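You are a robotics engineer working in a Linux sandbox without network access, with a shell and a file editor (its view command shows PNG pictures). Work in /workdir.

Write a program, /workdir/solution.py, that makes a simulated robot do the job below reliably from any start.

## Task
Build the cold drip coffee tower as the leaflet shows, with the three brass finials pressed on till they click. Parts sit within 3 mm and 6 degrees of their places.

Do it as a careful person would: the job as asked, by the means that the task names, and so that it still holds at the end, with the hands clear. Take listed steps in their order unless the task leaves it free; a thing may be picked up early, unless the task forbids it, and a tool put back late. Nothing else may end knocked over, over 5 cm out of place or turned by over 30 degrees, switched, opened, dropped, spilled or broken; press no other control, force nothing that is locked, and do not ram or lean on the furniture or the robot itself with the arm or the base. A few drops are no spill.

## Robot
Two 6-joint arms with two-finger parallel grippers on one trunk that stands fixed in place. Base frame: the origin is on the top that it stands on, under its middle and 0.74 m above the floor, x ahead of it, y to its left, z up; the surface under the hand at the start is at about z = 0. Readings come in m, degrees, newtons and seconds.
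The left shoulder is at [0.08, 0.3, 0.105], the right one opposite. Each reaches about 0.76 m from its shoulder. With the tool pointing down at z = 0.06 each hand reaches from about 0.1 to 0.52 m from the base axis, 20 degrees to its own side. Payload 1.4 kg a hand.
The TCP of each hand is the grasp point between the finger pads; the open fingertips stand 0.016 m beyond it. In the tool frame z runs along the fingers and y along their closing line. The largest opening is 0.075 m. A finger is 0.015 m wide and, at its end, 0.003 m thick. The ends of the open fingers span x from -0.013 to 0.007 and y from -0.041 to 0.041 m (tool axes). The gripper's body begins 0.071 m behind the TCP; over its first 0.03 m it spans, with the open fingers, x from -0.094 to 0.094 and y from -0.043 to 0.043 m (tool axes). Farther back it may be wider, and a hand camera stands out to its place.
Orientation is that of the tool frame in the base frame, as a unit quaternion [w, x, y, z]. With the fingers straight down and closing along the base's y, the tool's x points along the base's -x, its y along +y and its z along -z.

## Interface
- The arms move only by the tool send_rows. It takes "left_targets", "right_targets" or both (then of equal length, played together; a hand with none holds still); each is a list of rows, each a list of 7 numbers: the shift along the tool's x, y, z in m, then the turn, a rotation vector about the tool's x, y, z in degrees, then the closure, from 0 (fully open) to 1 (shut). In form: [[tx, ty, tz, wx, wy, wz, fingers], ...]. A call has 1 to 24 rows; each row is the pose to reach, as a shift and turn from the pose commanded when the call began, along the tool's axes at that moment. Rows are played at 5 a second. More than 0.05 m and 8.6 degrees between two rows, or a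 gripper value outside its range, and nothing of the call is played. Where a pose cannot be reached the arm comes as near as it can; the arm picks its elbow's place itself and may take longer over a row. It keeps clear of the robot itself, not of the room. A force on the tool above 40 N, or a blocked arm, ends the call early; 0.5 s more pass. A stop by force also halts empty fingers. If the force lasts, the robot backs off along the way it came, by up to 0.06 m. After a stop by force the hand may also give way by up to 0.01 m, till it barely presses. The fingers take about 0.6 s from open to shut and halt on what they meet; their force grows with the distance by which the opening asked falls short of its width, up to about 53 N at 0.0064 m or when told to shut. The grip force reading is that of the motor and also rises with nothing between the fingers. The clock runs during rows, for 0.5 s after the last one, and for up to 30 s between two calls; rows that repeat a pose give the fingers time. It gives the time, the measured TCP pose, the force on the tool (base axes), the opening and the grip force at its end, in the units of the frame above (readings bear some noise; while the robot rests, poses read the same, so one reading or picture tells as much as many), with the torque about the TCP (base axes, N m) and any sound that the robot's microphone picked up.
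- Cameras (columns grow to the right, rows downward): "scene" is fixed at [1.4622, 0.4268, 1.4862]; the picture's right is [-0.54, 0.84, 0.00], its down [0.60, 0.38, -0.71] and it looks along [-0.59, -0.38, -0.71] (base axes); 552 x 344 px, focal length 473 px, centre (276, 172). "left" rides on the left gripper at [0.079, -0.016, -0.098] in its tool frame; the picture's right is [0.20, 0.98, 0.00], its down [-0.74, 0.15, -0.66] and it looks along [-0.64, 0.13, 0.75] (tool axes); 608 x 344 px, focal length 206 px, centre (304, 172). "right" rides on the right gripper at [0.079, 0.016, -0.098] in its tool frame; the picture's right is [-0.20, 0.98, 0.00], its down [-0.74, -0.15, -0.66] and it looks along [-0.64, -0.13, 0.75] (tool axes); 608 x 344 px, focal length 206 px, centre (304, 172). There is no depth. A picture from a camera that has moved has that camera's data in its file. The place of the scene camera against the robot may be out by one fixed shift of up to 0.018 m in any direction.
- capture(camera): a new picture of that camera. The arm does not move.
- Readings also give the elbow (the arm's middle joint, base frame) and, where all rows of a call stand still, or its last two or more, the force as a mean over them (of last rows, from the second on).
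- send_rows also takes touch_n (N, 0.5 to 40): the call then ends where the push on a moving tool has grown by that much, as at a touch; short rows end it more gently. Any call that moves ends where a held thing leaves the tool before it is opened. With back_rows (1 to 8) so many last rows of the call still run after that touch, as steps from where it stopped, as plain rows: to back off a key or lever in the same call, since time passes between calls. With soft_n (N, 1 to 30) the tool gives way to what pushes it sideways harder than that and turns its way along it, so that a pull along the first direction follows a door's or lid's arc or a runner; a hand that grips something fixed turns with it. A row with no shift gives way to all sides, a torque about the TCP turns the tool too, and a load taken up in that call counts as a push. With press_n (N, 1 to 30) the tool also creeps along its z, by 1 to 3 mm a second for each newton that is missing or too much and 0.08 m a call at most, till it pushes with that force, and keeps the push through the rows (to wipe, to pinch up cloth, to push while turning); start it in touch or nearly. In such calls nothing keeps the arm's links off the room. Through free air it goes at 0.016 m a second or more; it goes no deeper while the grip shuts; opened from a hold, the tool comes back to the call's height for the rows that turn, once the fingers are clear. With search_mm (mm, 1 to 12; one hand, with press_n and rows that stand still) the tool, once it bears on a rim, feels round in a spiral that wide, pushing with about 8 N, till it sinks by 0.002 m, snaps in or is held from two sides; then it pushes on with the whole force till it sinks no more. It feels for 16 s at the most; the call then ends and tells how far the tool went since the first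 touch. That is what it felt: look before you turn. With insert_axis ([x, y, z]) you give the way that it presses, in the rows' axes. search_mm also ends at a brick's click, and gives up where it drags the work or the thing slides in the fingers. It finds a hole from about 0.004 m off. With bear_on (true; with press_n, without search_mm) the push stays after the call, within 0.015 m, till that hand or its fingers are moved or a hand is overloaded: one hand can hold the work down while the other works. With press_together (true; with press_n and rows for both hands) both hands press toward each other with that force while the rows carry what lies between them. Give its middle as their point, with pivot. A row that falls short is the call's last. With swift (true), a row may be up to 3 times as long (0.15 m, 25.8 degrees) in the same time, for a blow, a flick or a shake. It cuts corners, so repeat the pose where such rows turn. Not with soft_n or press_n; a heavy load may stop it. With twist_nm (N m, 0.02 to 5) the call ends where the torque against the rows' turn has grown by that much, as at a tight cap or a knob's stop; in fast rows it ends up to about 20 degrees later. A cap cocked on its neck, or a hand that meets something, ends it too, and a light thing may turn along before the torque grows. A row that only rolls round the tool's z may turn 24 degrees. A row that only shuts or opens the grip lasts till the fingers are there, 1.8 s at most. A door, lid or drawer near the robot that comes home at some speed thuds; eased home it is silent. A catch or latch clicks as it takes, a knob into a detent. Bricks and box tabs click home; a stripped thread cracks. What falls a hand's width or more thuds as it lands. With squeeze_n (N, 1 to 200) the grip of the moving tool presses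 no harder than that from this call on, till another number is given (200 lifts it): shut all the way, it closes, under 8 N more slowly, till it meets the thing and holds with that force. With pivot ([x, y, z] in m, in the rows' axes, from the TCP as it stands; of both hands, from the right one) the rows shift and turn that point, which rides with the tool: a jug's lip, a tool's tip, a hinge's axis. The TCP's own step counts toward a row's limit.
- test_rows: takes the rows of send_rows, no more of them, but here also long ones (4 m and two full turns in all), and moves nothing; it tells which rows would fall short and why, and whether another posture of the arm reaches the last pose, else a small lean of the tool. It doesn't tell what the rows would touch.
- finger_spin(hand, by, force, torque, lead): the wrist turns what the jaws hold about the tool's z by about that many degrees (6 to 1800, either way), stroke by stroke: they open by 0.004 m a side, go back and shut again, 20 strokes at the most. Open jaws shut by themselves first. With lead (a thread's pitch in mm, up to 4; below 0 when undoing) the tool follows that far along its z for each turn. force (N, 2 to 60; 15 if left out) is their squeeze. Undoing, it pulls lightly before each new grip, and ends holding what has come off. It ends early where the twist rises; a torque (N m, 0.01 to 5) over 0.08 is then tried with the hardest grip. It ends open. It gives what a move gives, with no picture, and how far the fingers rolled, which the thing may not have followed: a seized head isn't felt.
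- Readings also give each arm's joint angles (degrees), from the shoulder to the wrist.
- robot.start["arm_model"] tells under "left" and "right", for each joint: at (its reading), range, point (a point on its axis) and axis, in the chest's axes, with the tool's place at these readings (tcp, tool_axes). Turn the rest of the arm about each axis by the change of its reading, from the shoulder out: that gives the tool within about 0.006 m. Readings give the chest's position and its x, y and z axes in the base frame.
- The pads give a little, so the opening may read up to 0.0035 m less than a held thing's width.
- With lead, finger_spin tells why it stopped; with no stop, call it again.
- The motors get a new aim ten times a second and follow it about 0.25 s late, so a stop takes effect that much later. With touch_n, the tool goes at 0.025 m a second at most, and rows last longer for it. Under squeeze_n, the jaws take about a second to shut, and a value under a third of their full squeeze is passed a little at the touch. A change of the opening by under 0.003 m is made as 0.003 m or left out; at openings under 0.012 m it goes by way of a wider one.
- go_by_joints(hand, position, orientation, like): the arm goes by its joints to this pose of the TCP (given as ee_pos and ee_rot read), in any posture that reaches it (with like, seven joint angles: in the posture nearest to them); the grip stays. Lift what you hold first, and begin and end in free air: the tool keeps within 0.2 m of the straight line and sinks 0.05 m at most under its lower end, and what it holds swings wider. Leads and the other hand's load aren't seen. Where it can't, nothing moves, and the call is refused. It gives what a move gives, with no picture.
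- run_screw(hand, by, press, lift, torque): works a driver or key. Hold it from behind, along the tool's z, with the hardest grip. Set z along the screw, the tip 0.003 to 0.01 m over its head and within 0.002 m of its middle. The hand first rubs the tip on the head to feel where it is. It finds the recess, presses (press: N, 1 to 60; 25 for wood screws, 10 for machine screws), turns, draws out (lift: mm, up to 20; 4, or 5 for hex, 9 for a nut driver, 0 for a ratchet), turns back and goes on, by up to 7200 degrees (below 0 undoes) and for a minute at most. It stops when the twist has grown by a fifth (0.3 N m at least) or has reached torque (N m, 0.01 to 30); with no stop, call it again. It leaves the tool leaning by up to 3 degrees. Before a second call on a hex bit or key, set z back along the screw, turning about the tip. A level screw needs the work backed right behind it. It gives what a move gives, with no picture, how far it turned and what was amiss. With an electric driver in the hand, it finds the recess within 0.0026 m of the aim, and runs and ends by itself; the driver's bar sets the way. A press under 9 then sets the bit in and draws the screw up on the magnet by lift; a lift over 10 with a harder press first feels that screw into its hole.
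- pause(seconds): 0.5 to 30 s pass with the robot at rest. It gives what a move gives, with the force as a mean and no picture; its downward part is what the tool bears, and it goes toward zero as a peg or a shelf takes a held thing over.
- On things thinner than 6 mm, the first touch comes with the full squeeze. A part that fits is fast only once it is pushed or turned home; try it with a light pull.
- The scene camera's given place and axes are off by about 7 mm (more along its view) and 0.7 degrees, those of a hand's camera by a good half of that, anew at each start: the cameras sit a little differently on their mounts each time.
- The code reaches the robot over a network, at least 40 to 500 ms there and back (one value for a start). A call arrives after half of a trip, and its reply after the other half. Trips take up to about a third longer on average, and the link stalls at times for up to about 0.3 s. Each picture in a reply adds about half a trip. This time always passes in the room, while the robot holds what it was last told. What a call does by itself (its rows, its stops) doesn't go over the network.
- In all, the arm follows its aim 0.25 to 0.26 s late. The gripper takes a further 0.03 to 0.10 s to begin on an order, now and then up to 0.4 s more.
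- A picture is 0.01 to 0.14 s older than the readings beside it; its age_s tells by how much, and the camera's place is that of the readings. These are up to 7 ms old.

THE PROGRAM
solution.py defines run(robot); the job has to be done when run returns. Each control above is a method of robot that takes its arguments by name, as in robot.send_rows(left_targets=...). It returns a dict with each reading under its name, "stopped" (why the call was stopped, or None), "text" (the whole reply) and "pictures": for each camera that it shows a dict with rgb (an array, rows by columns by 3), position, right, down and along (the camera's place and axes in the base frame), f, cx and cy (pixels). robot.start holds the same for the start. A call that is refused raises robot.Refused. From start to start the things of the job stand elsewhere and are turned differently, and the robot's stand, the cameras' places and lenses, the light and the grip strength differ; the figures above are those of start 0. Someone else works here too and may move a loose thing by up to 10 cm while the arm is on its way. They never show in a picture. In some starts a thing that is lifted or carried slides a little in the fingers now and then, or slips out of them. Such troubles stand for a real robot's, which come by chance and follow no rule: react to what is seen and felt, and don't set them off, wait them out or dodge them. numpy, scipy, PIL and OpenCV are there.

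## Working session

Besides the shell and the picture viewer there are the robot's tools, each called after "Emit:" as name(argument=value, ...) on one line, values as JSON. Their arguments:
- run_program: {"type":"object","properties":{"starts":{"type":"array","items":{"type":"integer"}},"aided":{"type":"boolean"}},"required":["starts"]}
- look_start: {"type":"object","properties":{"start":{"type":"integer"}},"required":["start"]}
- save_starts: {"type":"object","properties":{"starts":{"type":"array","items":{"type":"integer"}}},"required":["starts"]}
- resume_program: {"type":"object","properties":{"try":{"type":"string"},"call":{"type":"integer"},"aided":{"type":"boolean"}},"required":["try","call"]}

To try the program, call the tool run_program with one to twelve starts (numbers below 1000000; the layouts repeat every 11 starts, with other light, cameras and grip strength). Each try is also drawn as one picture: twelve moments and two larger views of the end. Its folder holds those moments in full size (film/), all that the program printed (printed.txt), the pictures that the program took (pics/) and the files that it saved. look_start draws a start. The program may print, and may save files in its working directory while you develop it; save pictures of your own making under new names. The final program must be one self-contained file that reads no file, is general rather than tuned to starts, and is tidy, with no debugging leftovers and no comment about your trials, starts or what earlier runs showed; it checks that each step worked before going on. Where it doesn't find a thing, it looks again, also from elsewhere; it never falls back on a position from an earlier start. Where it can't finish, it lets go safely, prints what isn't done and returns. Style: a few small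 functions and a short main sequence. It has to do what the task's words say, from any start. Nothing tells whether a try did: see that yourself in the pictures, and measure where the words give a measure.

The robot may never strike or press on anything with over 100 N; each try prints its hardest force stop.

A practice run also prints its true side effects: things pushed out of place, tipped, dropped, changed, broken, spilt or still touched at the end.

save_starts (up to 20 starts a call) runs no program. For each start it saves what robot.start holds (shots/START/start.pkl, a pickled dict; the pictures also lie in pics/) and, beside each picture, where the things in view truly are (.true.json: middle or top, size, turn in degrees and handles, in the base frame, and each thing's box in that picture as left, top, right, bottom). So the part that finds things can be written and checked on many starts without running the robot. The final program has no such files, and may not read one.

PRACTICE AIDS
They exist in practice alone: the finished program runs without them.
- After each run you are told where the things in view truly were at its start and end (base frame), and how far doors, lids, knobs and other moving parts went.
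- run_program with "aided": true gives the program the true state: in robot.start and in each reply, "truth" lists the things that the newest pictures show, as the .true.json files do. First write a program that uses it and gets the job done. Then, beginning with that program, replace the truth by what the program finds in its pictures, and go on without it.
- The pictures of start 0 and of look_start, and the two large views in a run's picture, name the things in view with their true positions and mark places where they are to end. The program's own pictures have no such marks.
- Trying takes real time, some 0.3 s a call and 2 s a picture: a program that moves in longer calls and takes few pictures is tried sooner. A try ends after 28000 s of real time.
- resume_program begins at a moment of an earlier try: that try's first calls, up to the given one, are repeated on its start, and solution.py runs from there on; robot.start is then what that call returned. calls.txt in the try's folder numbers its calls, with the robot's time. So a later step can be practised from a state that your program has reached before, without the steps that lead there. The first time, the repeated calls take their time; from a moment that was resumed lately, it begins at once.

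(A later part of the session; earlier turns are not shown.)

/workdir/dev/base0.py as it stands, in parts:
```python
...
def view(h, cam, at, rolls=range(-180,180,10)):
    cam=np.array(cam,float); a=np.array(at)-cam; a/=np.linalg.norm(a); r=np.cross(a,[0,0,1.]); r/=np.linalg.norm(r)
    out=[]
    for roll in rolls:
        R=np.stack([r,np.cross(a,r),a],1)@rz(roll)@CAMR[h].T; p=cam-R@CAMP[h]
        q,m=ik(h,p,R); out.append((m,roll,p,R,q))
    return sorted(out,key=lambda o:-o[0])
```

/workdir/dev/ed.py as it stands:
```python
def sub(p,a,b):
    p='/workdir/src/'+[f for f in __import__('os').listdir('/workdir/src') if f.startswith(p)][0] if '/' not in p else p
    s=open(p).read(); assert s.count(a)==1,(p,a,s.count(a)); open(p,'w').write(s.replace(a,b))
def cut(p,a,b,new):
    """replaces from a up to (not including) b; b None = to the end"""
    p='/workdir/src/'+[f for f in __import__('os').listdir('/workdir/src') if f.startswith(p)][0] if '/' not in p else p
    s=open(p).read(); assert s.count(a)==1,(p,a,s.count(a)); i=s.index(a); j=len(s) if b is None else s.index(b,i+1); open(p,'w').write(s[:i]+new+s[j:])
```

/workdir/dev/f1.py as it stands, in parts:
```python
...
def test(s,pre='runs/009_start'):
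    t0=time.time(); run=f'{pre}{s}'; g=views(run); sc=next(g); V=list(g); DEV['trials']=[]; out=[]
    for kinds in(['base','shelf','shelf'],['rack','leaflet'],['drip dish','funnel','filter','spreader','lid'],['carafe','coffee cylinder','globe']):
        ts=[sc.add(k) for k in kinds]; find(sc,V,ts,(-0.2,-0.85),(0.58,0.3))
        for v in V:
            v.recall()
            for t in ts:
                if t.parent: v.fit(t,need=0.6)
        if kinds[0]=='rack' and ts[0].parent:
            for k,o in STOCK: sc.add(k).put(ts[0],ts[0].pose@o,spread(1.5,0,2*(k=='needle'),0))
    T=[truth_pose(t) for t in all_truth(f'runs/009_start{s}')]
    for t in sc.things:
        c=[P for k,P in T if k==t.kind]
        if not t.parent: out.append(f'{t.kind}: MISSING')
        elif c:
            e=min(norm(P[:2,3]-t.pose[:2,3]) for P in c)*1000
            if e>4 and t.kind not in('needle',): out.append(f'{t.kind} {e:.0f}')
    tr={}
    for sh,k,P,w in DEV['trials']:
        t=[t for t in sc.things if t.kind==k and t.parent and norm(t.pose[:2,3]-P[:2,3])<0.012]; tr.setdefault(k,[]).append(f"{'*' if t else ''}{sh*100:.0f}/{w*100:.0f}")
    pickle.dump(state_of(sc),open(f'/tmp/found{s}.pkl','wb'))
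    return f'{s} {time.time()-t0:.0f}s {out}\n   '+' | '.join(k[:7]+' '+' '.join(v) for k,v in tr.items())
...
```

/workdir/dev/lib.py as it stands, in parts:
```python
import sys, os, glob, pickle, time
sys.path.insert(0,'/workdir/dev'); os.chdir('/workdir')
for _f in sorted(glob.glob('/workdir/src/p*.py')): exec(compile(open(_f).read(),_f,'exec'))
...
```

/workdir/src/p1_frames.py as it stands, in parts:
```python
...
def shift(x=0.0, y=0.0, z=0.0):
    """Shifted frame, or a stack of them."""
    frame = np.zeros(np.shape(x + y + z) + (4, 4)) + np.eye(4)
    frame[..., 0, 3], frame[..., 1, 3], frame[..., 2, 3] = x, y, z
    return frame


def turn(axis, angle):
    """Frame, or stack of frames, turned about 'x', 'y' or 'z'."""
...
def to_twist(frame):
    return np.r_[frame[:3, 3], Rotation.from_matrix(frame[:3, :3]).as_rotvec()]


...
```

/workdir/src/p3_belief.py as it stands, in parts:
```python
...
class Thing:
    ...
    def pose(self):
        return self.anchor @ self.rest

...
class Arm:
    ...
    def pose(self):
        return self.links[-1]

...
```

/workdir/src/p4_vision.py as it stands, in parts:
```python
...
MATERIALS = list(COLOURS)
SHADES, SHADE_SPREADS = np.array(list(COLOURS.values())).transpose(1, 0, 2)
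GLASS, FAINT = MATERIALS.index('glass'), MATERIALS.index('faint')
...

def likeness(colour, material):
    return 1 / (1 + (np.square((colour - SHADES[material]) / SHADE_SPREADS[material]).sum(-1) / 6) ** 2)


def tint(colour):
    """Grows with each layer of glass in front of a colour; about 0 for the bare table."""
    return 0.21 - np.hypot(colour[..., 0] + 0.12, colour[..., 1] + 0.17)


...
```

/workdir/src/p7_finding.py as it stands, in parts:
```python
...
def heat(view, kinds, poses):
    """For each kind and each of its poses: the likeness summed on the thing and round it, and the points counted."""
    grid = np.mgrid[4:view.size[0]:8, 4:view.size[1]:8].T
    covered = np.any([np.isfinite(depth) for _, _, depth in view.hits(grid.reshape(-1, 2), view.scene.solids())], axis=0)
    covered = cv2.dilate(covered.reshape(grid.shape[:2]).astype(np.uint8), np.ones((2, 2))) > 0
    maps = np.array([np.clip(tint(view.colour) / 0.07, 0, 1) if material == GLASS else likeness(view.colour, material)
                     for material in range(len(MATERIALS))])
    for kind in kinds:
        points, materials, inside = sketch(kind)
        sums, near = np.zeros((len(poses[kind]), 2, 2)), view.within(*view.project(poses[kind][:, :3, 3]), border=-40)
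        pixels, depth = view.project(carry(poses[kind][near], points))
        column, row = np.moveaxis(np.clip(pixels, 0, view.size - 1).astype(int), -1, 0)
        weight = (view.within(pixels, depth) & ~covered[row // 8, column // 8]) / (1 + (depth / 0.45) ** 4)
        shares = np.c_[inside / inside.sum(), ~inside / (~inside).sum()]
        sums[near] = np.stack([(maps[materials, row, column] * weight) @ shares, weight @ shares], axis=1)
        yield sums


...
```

```bash
cd /workdir && python3 - <<'E'
import sys; sys.path.insert(0,'/workdir/dev')
from ed import *
cut('p4',"def likeness(","def tint(",'''def unlikeness(colour, material):
    return np.square((colour - SHADES[material]) / SHADE_SPREADS[material]).sum(-1)


def likeness(colour, material):
    return 1 / (1 + (unlikeness(colour, material) / 6) ** 2)


''')
sub('p7','''    maps = np.array([np.clip(tint(view.colour) / 0.07, 0, 1) if material == GLASS else likeness(view.colour, material)
                     for material in range(len(MATERIALS))])
''','''    maps = np.array([likeness(view.colour, material) * (1 - likeness(view.colour, FAINT) ** 2)
                     for material in range(len(MATERIALS))])
    maps[GLASS] = np.clip(tint(view.colour) / 0.07, 0, 1)
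''')
sub('/workdir/dev/f1.py',"    for t in sc.things:\n        c=","""    ok=[t for t in sc.things if t.parent and any(k==t.kind and norm(P[:2,3]-t.pose[:2,3])<0.025 for k,P in T)]
    A=np.array([complex(*t.pose[:2,3]) for t in ok]); B=np.array([min([complex(*P[:2,3]) for k,P in T if k==t.kind],key=lambda z:abs(z-a)) for t,a in zip(ok,A)])
    r=np.vdot(B-B.mean(),A-A.mean()); r/=abs(r); G=shift(A.mean().real,A.mean().imag)@turn('z',np.degrees(np.angle(r)))@shift(-B.mean().real,-B.mean().imag); T=[(k,G@P) for k,P in T]
    lf=[t for t in sc.things if t.kind=='leaflet'][0]; out.append(str(to_twist(lf.pose)[[0,1,5]].round(2)) if lf.parent else '')
    for t in sc.things:
        c=""")
sub('/workdir/dev/f1.py',"if e>4 and","if e>3 and")
E
export OMP_NUM_THREADS=1 OPENBLAS_NUM_THREADS=1; python3 dev/f1.py 0 1 2 3 4 5 6 7 8 9 10
```

```text
0 57s ['[ 0.1  -0.51 -0.26]', 'drip dish 4']
   base 39/60 *81/57 57/48 38/29 | shelf *92/80 *94/60 61/50 82/35 | rack *73/46 24/25 35/22 38/18 | leaflet *46/54 12/49 20/41 16/41 | drip di *83/66 23/48 25/46 18/39 | funnel *81/78 51/55 29/42 23/39 | filter *82/67 30/59 17/58 28/54 | spreade *85/56 0/20 0/19 30/18 | lid *90/77 *91/43 47/41 37/40 | carafe 47/49 *82/46 20/38 31/35 | coffee  50/43 *73/42 48/36 36/29 | globe *77/48 56/39 18/34 35/34
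1 54s ['', 'leaflet: MISSING', 'dark post 3', 'pale post 3', 'funnel 4', 'spreader 3', 'carafe 3']
   base 48/55 48/49 *77/46 22/34 | shelf *84/47 93/42 58/40 37/24 | rack *72/46 40/24 19/20 9/17 | leaflet 19/54 18/51 14/47 11/43 | drip di *84/70 20/52 18/47 23/39 | funnel *83/75 55/61 31/47 29/40 | filter 28/72 *87/70 37/62 13/61 | spreade *87/51 0/20 0/20 0/17 | lid *80/79 67/42 34/41 48/38 | carafe *74/48 49/47 37/37 22/28 | coffee  46/43 *69/40 42/37 17/24 | globe *78/54 45/44 40/36 *82/23
2 55s ['[-0.01 -0.58  0.09]', 'funnel 3', 'coffee cylinder 3', 'globe 3']
   base *71/64 42/51 34/46 33/33 | shelf *94/60 *95/58 58/55 39/31 | rack *76/46 16/22 17/20 12/18 | leaflet 19/58 12/46 91/45 12/44 | drip di *85/67 21/59 13/48 23/44 | funnel *66/77 55/58 30/51 *69/43 | filter 37/68 12/67 12/64 *90/63 | spreade *83/49 0/26 32/19 33/18 | lid *90/75 55/45 19/42 *91/39 | carafe 51/52 *77/51 32/37 34/33 | coffee  48/44 48/44 *71/40 49/38 | globe *77/55 48/50 41/32 41/23
3 52s ['[ 0.01 -0.5   0.17]', 'shelf 3', 'drip dish 3']
   base 66/45 33/41 37/40 27/31 | shelf 42/47 94/43 *87/38 14/29 | rack *69/36 34/25 34/21 15/19 | leaflet *82/57 56/45 26/40 3/34 | drip di *86/66 22/51 21/50 16/38 | funnel *76/77 67/57 27/47 *77/38 | filter 31/72 *82/64 26/63 35/58 | spreade *78/58 0/19 0/18 14/17 | lid *84/77 46/44 *83/37 82/36 | carafe *78/47 53/44 32/40 22/38 | coffee  *77/45 51/43 51/42 18/30 | globe *78/45 48/45 32/32 28/30
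4 54s ['[ 0.02 -0.69 -0.08]', 'drip dish 3', 'funnel 3']
   base *80/69 48/68 51/57 27/28 | shelf *92/79 *94/60 56/51 39/29 | rack *74/54 30/23 23/21 8/18 | leaflet 23/51 10/48 *77/45 22/45 | drip di *84/63 13/52 27/45 15/40 | funnel *70/77 57/59 37/46 *73/42 | filter 41/73 *90/65 17/62 35/58 | spreade *86/55 0/17 25/16 *88/15 | lid *88/75 60/44 47/37 *88/36 | carafe 52/48 *83/46 39/32 32/25 | coffee  48/41 51/38 *72/34 48/26 | globe *78/55 46/41 41/30 45/21
5 53s ['', 'leaflet: MISSING', 'drip dish 4', 'funnel 5', 'filter: MISSING', 'spreader 3']
   base *62/55 41/48 55/36 27/35 | shelf *90/68 *88/60 66/51 37/38 | rack *70/49 19/20 38/20 24/16 | leaflet 21/47 18/38 1/35 11/31 | drip di *75/72 20/49 20/46 21/44 | funnel *77/75 *77/43 30/43 29/40 | filter 33/68 30/59 33/58 0/52 | spreade *79/61 0/19 67/18 28/18 | lid *73/78 51/42 *75/37 41/31 | carafe *78/56 51/43 33/37 51/30 | coffee  *64/47 47/42 45/41 20/29 | globe *84/52 49/48 37/37 62/27
6 49s ['[ 0.05 -0.63 -0.09]', 'base 4', 'shelf 4', 'dark post 3', 'dark post 4', 'pale post 3', 'pale post 4', 'drip dish 3', 'funnel 4', 'filter 4', 'spreader 5', 'carafe 3', 'coffee cylinder 4', 'globe 4']
   base *68/58 47/50 34/47 29/27 | shelf *94/64 61/49 *92/46 20/30 | rack *76/51 20/26 32/22 42/16 | leaflet 15/52 13/44 *47/43 15/40 | drip di *82/73 21/53 24/40 16/33 | funnel *81/66 65/47 27/42 79/35 | filter 16/65 *79/52 39/51 29/51 | spreade *72/39 *81/24 0/18 0/14 | lid *83/58 69/41 *82/39 44/38 | carafe 52/53 26/42 *65/39 42/39 | coffee  48/50 *69/42 41/40 18/25 | globe *80/48 48/42 46/36 38/33
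7 50s ['[ 0.11 -0.6   0.  ]', 'shelf 3', 'shelf 3', 'dark post 3', 'funnel 4', 'lid 4']
   base *76/64 47/62 39/52 27/32 | shelf *86/72 *96/66 63/52 33/32 | rack *67/43 31/23 18/22 16/17 | leaflet *52/44 0/43 38/42 30/40 | drip di *81/76 17/51 16/48 23/38 | funnel *75/82 47/52 28/50 0/50 | filter 29/72 *88/71 21/55 33/54 | spreade *85/49 0/24 0/22 22/18 | lid *79/82 *82/45 35/39 30/36 | carafe *80/51 48/44 34/36 39/29 | coffee  44/44 *76/42 48/39 16/30 | globe *77/46 52/44 39/32 40/26
8 50s ['[ 0.03 -0.6  -0.1 ]', 'base 4']
   base *72/69 39/58 47/54 34/26 | shelf *94/72 *81/71 55/56 42/33 | rack *69/39 12/22 39/18 36/17 | leaflet *59/50 15/47 15/45 0/44 | drip di *88/76 15/49 20/48 14/36 | funnel *79/79 63/57 28/43 41/42 | filter 17/64 *86/60 27/58 24/57 | spreade *83/55 0/18 23/18 0/16 | lid *77/82 55/43 29/35 27/35 | carafe 46/48 *74/44 20/35 35/34 | coffee  42/47 51/41 *71/39 15/27 | globe *73/53 42/40 17/31 44/29
9 47s ['[-0.07 -0.56 -0.23]', 'shelf 6', 'shelf 3', 'dark post 4', 'pale post 3', 'funnel 4', 'carafe 4']
   base *70/62 41/55 37/42 17/30 | shelf *91/61 56/52 *94/46 32/36 | rack *79/54 24/21 30/21 18/20 | leaflet 20/60 *56/49 45/37 39/35 | drip di *91/70 10/51 15/42 14/41 | funnel *62/81 54/63 29/47 34/41 | filter *84/74 35/72 31/62 30/60 | spreade *83/52 18/19 0/18 20/17 | lid *76/77 65/52 34/48 *72/37 | carafe *75/50 37/42 52/37 55/22 | coffee  *71/48 43/40 48/38 16/28 | globe *80/47 39/46 37/39 21/22
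10 49s ['', 'shelf 4', 'leaflet: MISSING', 'dark post 6', 'dark post 7', 'dark post 6', 'pale post 5', 'pale post 6', 'pale post 7', 'drip dish 4', 'funnel 6', 'filter 5', 'spreader 6', 'carafe 3', 'coffee cylinder 5', 'globe 4']
   base 36/49 67/46 35/43 28/30 | shelf *94/53 *88/52 59/42 36/29 | rack *68/41 19/17 15/13 27/13 | leaflet 21/56 0/48 25/46 4/41 | drip di *87/72 18/51 19/46 17/42 | funnel *74/67 *76/46 71/46 11/45 | filter 28/58 25/55 12/51 *80/50 | spreade *82/29 *80/22 47/14 0/13 | lid *83/55 *84/40 0/37 43/35 | carafe *73/52 53/51 42/45 14/31 | coffee  *74/52 50/51 48/38 19/27 | globe *78/59 49/51 32/42 *78/22
```

```bash
cd /workdir; ls; wc -l src/* dev/*.py; cat src/p1*; cat src/p2*
```

```text
__pycache__
dev
pics
runs
shots
solution.py
src
start0
v
   136 src/p1_frames.py
   165 src/p2_shapes.py
   142 src/p3_belief.py
   219 src/p4_vision.py
   163 src/p5_scene.py
    76 src/p6_motion.py
    89 src/p7_finding.py
   145 src/p8_skills.py
    41 src/p9_main.py
    15 dev/a1.py
    26 dev/a10.py
    21 dev/a11.py
    15 dev/a12.py
    23 dev/a13.py
    13 dev/a14.py
    47 dev/a2.py
    31 dev/a3.py
    47 dev/a4.py
    12 dev/a5.py
    25 dev/a6.py
    21 dev/a7.py
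    27 dev/a8.py
    11 dev/a9.py
    89 dev/base0.py
    33 dev/cam.py
    27 dev/cam2.py
    12 dev/e1.py
    26 dev/e2.py
    32 dev/e3.py
    16 dev/e4.py
    27 dev/e5.py
    13 dev/e6.py
     7 dev/ed.py
    31 dev/f1.py
    17 dev/fake.py
     8 dev/go.py
    20 dev/kin.py
    16 dev/lag.py
    60 dev/lib.py
     1 dev/lids.py
    14 dev/mont.py
    22 dev/rect.py
    15 dev/s1.py
    39 dev/s2.py
    16 dev/s3.py
    26 dev/s4.py
    51 dev/shapefit.py
    19 dev/sv.py
    10 dev/t1.py
    16 dev/t2.py
    60 dev/t3.py
    11 dev/t4.py
     8 dev/t5.py
     7 dev/t6.py
     4 dev/t7.py
    37 dev/t8.py
    18 dev/t9.py
    71 dev/vis0.py
    50 dev/wrap.py
  2439 total
"""Builds the cold drip coffee tower with the right hand while the left hand's camera looks on.

The parts are known by their shapes. Their outlines are fitted to the hand cameras' pictures, and one
Kalman filter keeps the places of all parts together with the errors of the arms and cameras.
Lengths are in metres and angles in degrees unless a name or comment says otherwise.
"""
import collections
import functools
import itertools

import cv2
import numpy as np
from numpy.linalg import inv, norm
from scipy.spatial import ConvexHull
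from scipy.spatial.transform import Rotation

MM = 0.001
RANDOM = np.random.default_rng(0)


class Trouble(Exception):
    """A step did not work."""


# ---------------------------------------------------------------- frames

def shift(x=0.0, y=0.0, z=0.0):
    """Shifted frame, or a stack of them."""
    frame = np.zeros(np.shape(x + y + z) + (4, 4)) + np.eye(4)
    frame[..., 0, 3], frame[..., 1, 3], frame[..., 2, 3] = x, y, z
    return frame


def turn(axis, angle):
    """Frame, or stack of frames, turned about 'x', 'y' or 'z'."""
    i, j = {'x': (1, 2), 'y': (2, 0), 'z': (0, 1)}[axis]
    frame = np.zeros(np.shape(angle) + (4, 4)) + np.eye(4)
    frame[..., i, i] = frame[..., j, j] = np.cos(np.radians(angle))
    frame[..., j, i] = np.sin(np.radians(angle))
    frame[..., i, j] = -frame[..., j, i]
    return frame


def from_twist(twist):
    """Frame of a shift and a rotation vector in radians."""
    frame = shift(*twist[:3])
    frame[:3, :3] = cv2.Rodrigues(np.array(twist[3:], float))[0]
    return frame


def to_twist(frame):
    return np.r_[frame[:3, 3], Rotation.from_matrix(frame[:3, :3]).as_rotvec()]


def adjoint(frame):
    """Takes a small twist about a frame to the same twist about the origin."""
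    matrix = np.kron(np.eye(2), frame[:3, :3])
    matrix[:3, 3:] = np.cross(frame[:3, 3], frame[:3, :3].T).T
    return matrix


def carry(frame, points):
    return points @ np.swapaxes(frame[..., :3, :3], -1, -2) + frame[..., None, :3, 3]


def unit(vectors):
    return vectors / (norm(vectors, axis=-1, keepdims=True) + 1e-12)


def lean(frame):
    """Angle between a frame's z axis and the vertical."""
    return np.degrees(np.arccos(np.clip(frame[2, 2], -1, 1)))


def spread(across, up, tilt, spin):
    """Standard deviations of a twist, from millimetres and degrees."""
    return np.r_[across * MM, across * MM, up * MM, np.radians([tilt, tilt, spin])]


def pointing(heading, tilt):
    """Tool tilted from straight down toward a heading, jaws level and the camera on the low side."""
    return turn('z', heading) @ turn('y', 180 - tilt)


# ---------------------------------------------------------------- kinematics

JOINTS = [('z', shift(0.06, -0.3, 0.105)), ('y', shift(x=0.02)), ('y', shift(z=0.264)),
          ('y', shift(-0.06, 0, 0.245)), ('x', shift(z=0.074)), ('y', shift())]
FLANGE = turn('x', -90) @ shift(0.044, 0, 0.1664)
LIMITS = np.array([[-148, -88, 2, -88, 12, -118], [173, 118, 175, 88, 168, 118]])
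STIFFNESS = np.radians([80, 80, 80, 10, 10, 10])  # N m per degree
MIRROR = {'right': np.eye(4), 'left': np.diag([1.0, -1, 1, 1])}


def forward(hand, joints):
    """Frames of the six links and of the tool, for one posture or a stack of them."""
    frames = [np.eye(4)]
    for (axis, offset), angle in zip(JOINTS, np.asarray(joints).T):
        frames.append(frames[-1] @ offset @ turn(axis, angle))
    return [MIRROR[hand] @ frame @ MIRROR[hand] for frame in frames[1:] + [frames[-1] @ FLANGE]]


def inverse(hand, tool):
    """Elbow-up joint angles for a tool frame or a stack of them; NaN where there are none."""
    wrist = inv(JOINTS[0][1]) @ MIRROR[hand] @ tool @ MIRROR[hand] @ inv(FLANGE)
    heading = np.degrees(np.arctan2(wrist[..., 1, 3], wrist[..., 0, 3]))
    wrist = turn('z', -heading) @ wrist
    pitch = (np.arctan2(wrist[..., 0, 1], wrist[..., 2, 1]) + np.pi / 2) % (2 * np.pi) - np.pi / 2
    out = wrist[..., 0, 3] - 0.02 - 0.074 * np.sin(pitch)
    up = wrist[..., 2, 3] - 0.074 * np.cos(pitch)
    upper, fore = 0.264, np.hypot(0.06, 0.245)
    cosine = (out ** 2 + up ** 2 - upper ** 2 - fore ** 2) / (2 * upper * fore)
    bend = np.arccos(np.where(abs(cosine) < 0.98, cosine, np.nan))
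    shoulder = np.arctan2(out, up) - np.arctan2(fore * np.sin(bend), upper + fore * np.cos(bend))
    elbow = bend + np.arctan2(0.06, 0.245)
    return np.degrees(np.stack([np.radians(heading), shoulder, elbow, pitch - shoulder - elbow,
                                np.arccos(np.clip(wrist[..., 1, 1], -1, 1)),
                                np.arctan2(wrist[..., 1, 0], -wrist[..., 1, 2])], -1))


def joint_twists(hand, frames):
    """The twist about the origin that one radian of each joint gives the tool, as columns."""
    axes = np.array([frame[:3, 'xyz'.index(axis)] * (1 if axis == 'y' else MIRROR[hand][1, 1])
                     for (axis, _), frame in zip(JOINTS, frames)])
    return np.c_[np.cross([frame[:3, 3] for frame in frames[:6]], axes), axes].T


def gravity_torques(hand, joints):
    frames = forward(hand, joints)
    twists, at = joint_twists(hand, frames), [frame[:3, 3] for frame in frames]
    masses = [(2, 1.4, (at[1] + at[2]) / 2), (3, 1.0, (at[2] + at[3]) / 2), (4, 0.85, at[4]),
              (6, 0.8, (frames[6] @ [-0.04, 0, -0.1, 1])[:3])]
    return sum((np.arange(6) < moved_by) * (np.array([0, 0, -1, -y, x, 0]) @ twists) * 9.81 * mass
               for moved_by, mass, (x, y, _) in masses)


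# ---------------------------------------------------------------- shapes

class Piece:
    """A convex solid of one material."""

    def __init__(self, material, points):
        hull = ConvexHull(points)
        self.material, self.facets, self.corners = material, hull.equations, points[hull.vertices]
        self.planes = self.facets[np.unique(self.facets.round(6), axis=0, return_index=True)[1]]
        self.triangles = points[hull.simplices]
        self.middle = (points.min(0) + points.max(0)) / 2
        self.radius = norm(points - self.middle, axis=1).max()
        self.thickness = max((-(self.corners @ self.planes[:, :3].T + self.planes[:, 3]).min(0)).min(), 0.002)
        facet, corner = np.nonzero(hull.neighbors > np.arange(len(self.facets))[:, None])
        self.sides = np.stack([facet, hull.neighbors[facet, corner]])
        self.ends = np.stack([points[hull.simplices[facet, (corner + k) % 3]] for k in (1, 2)])

    def outline(self, eye):
        """Ends of the edges that bound the piece as seen from the eye, and a point inside each."""
        facing = self.facets @ np.r_[eye, 1] > 0
        start, end = self.ends[:, facing[self.sides[0]] != facing[self.sides[1]]]
        return start, end, self.corners.mean(0) + 0 * start

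    def entry(self, eye, rays):
        """How far along each unit ray the piece is met; infinity where it is missed."""
        depth = np.full(len(rays), np.inf)
        along = rays @ (self.middle - eye)
        near = (along > -self.radius) & (norm(self.middle - eye) ** 2 - along ** 2 < self.radius ** 2)
        if near.any():
            rate = rays[near] @ self.planes[:, :3].T + 1e-12
            cut = -(self.planes @ np.r_[eye, 1]) / rate
            enter, leave = np.where(rate < 0, cut, 0).max(1), np.where(rate > 0, cut, np.inf).min(1)
            depth[near] = np.where((0 < enter) & (enter < leave), enter, np.inf)
        return depth

    def scatter(self, count):
        return (RANDOM.dirichlet(np.ones(3), (len(self.triangles), count // len(self.triangles) + 1))
                @ self.triangles).reshape(-1, 3)

    def distance(self, points):
        """Never more than the distance of each point from the piece; below zero inside."""
        return (points @ self.planes[:, :3].T + self.planes[:, 3]).max(-1)


class Rim:
    """The edge of a round hole in a top face, with the material outside it."""

    def __init__(self, material, radius, z, x=0.0, y=0.0, thickness=0.006):
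        self.material, self.thickness, self.middle = material, thickness, np.array([x, y, z])
        self.corners = ring(radius, z) + [x, y, 0]

    def outline(self, eye):
        start = self.corners if unit(eye - self.middle)[2] > 0.25 else self.corners[:0]
        return start, np.roll(start, 1, 0), 2 * start - self.middle


class Shape:
    """Convex pieces, the rims of their holes, and dots all over their surface."""

    def __init__(self, pieces, rims=(), spacing=0.008):
        self.pieces, self.rims = pieces, list(rims)
        self.corners = np.concatenate([piece.corners for piece in pieces])
        self.low, self.high = self.corners.min(0), self.corners.max(0)
        self.middle = (self.low + self.high) / 2
        self.radius = norm(self.corners - self.middle, axis=1).max()
        shares = np.linspace(0, 1, 30)[:, None, None]
        dots = [self.corners] + [(piece.ends[0] + shares * (piece.ends[1] - piece.ends[0])).reshape(-1, 3)
                                 for piece in pieces]
        dots = np.concatenate(dots + [piece.scatter(3000) for piece in pieces])
        self.dots = dots[np.unique((dots - self.low) // spacing, axis=0, return_index=True)[1]]

    def box_distance(self, points):
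        return norm(np.maximum(abs(points - self.middle) - (self.high - self.low) / 2, 0), axis=-1)

    def distance(self, points):
        """Never more than the distance of each point from the shape; rough beyond 0.03, below zero inside."""
        distance = self.box_distance(points)
        near = distance < 0.03
        if near.any():
            exact = np.min([piece.distance(points[near]) for piece in self.pieces], axis=0)
            distance[near] = np.where(distance[near] > 0, np.maximum(exact, distance[near]), exact)
        return distance


def ring(radius, z, sides=32):
    angles = np.arange(sides) * 2 * np.pi / sides
    return np.c_[radius * np.cos(angles), radius * np.sin(angles), np.full(sides, z)]


def lathe(material, *profile):
    """A turned piece from (radius, height) pairs in millimetres."""
    sides = 32 if max(radius for radius, _ in profile) > 12 else 20
    return Piece(material, np.concatenate([ring(radius, z, sides) for radius, z in profile]) * MM)


def block(material, *boxes):
    """The hull of boxes, each given as ranges of x, y and z in millimetres."""
    return Piece(material, np.array([c for box in boxes for c in itertools.product(*box)], float) * MM)


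def plate(corner, thickness, middle):
    """A rounded triangle with a hole in each corner and a wide one in the middle."""
    arcs = [hole @ turn('z', angle) @ shift(x=corner) for hole in HOLES for angle in range(-60, 61, 24)]
    points = np.array([[*arc[:2, 3], z] for arc in arcs for z in (0, thickness)])
    rims = [Rim('walnut', 0.0058, thickness, *hole[:2, 3]) for hole in HOLES]
    return Shape([Piece('walnut', points)], rims + [Rim('walnut', middle, thickness)])


@functools.lru_cache(maxsize=None)
def jaws(opening):
    """Both fingers in the tool's frame."""
    pieces = []
    for side in (-1, 1):
        tip, neck, shoulder, root = [(x, side * (opening / 2 / MM + np.array(y)), (z,)) for x, y, z in FINGER]
        pieces += [block('hand', tip, neck), block('hand', neck, shoulder, root)]
    return Shape(pieces, spacing=0.007)


def limb(*balls):
    """The hull of balls, each given as x, y, z and radius in millimetres."""
    sphere = unit(np.array([c for c in itertools.product((-1, 0, 1), repeat=3) if any(c)], float))
    return Piece('hand', np.concatenate([np.array(ball[:3]) + ball[3] * sphere for ball in balls]) * MM)


FINGER = [((-4.3, 6.3), (0, 3), 16), ((-22.7, 6.1), (0, 6.3), -6.5), ((-53, 6.3), (4.3, 22.9), -47.5),
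          ((-72.2, 5), (4.5, 24.5), -54.4)]
HOLES = [turn('z', angle) @ shift(x=0.067) for angle in (0, 120, 240)]
SHAPES = {
    'base': plate(0.028, 0.024, 0.042),
    'shelf': plate(0.0215, 0.012, 0.0205),
    'rack': Shape([block('oak', ((-99, 99), (-73, 73), (0, 22)))]),
    'leaflet': Shape([block('white', ((-1, 0), (-216, 216), (0,)), ((-141, -140), (-216, 216), (268,))),
                      block('faint', ((-195, -5), (-212, 212), (0,)), ((-144,), (-212, 212), (262,)))], spacing=0.03),
    'drip dish': Shape([lathe('faint', (40.5, 0), (40.5, 15.5)), lathe('steel', (40.5, 15.5), (40.5, 16))]),
    'carafe': Shape([lathe('glass', (31, 0), (35, 4.5), (35, 54.7), (22.7, 77.6)),
                     lathe('glass', (22.7, 77.6), (22.9, 88))]),
    'funnel': Shape([lathe('faint', (15.5, 0), (19, 8.2)), lathe('white', (26, 8.2), (26, 24))]),
    'pale post': Shape([lathe('brass', (5, 0), (5, 14)), lathe('oak', (9, 14), (9, 139)),
                        lathe('brass', (5, 139), (5, 162), (3, 165))]),
    'coffee cylinder': Shape([lathe('glass', (19.5, 0), (19.5, 12.5)), lathe('glass', (21, 12.5), (28, 17), (28, 95))]),
    'filter': Shape([lathe('faint', (24.5, 0), (24.5, 4)), lathe('steel', (24.5, 4), (24.5, 4.5)),
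                     lathe('faint', (2, 4.5), (2, 48.5)), lathe('black', (6, 48.5), (6, 62))]),
    'spreader': Shape([lathe('faint', (20, 0), (23, 5.6)), lathe('red', (28, 5.6), (28, 19))]),
    'dark post': Shape([lathe('ebony', (9, 0), (9, 113)), lathe('brass', (5, 113), (5, 134), (3, 137))]),
    'finial': Shape([lathe('brass', (9.7, 0), (10.5, 18), (9.4, 22), (5.5, 26), (2, 27.2))]),
    'globe': Shape([lathe('glass', (18, 0), (18, 12)),
                    lathe('glass', (20, 12), (31.7, 20), (38.6, 32), (41.5, 47), (40, 58), (36, 70), (24.1, 83.4)),
                    lathe('glass', (24.1, 83.4), (24.1, 98))]),
    'lid': Shape([lathe('faint', (20, 0), (21, 6)), lathe('black', (27, 6), (27, 17))], [Rim('black', 0.004, 0.017)]),
    'needle': Shape([lathe('steel', (2, 0), (2, 106)), lathe('brass', (10, 106), (10, 122))]),
}
# The right arm's links, each with the number of the frame that it rides on.
LINKS = [
    (1, Shape([limb((0, 0, 0, 50), (0, 0, 264, 50))], spacing=0.025)),
    (2, Shape([limb((0, 0, 0, 46), (-60, 0, 50, 40)), limb((-60, 0, 50, 40), (-60, 0, 245, 44))], spacing=0.02)),
    (3, Shape([limb((0, 0, 0, 44), (-60, 0, 74, 44)), limb((-60, 0, 74, 40), (0, 0, 74, 40))], spacing=0.02)),
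    (6, Shape([block('hand', ((-92, 4), (-62, 62), (-88, -56))), limb((-44, 0, -100, 34), (-44, 0, -170, 34))],
              spacing=0.012)),
    (6, Shape([limb((87, 18, -107, 21)), limb((87, 18, -112, 9), (-15, 0, -125, 12))], spacing=0.01)),
]
POLE = Shape([lathe('hand', (52, 0), (52, 65)), lathe('hand', (24, 65), (24, 900))], spacing=0.1)
STAND = Shape([block('hand', ((22, 102), (-402, -198), (0, 8))), limb((60, -300, 0, 52), (60, -300, 100, 56))],
              spacing=0.1)
```

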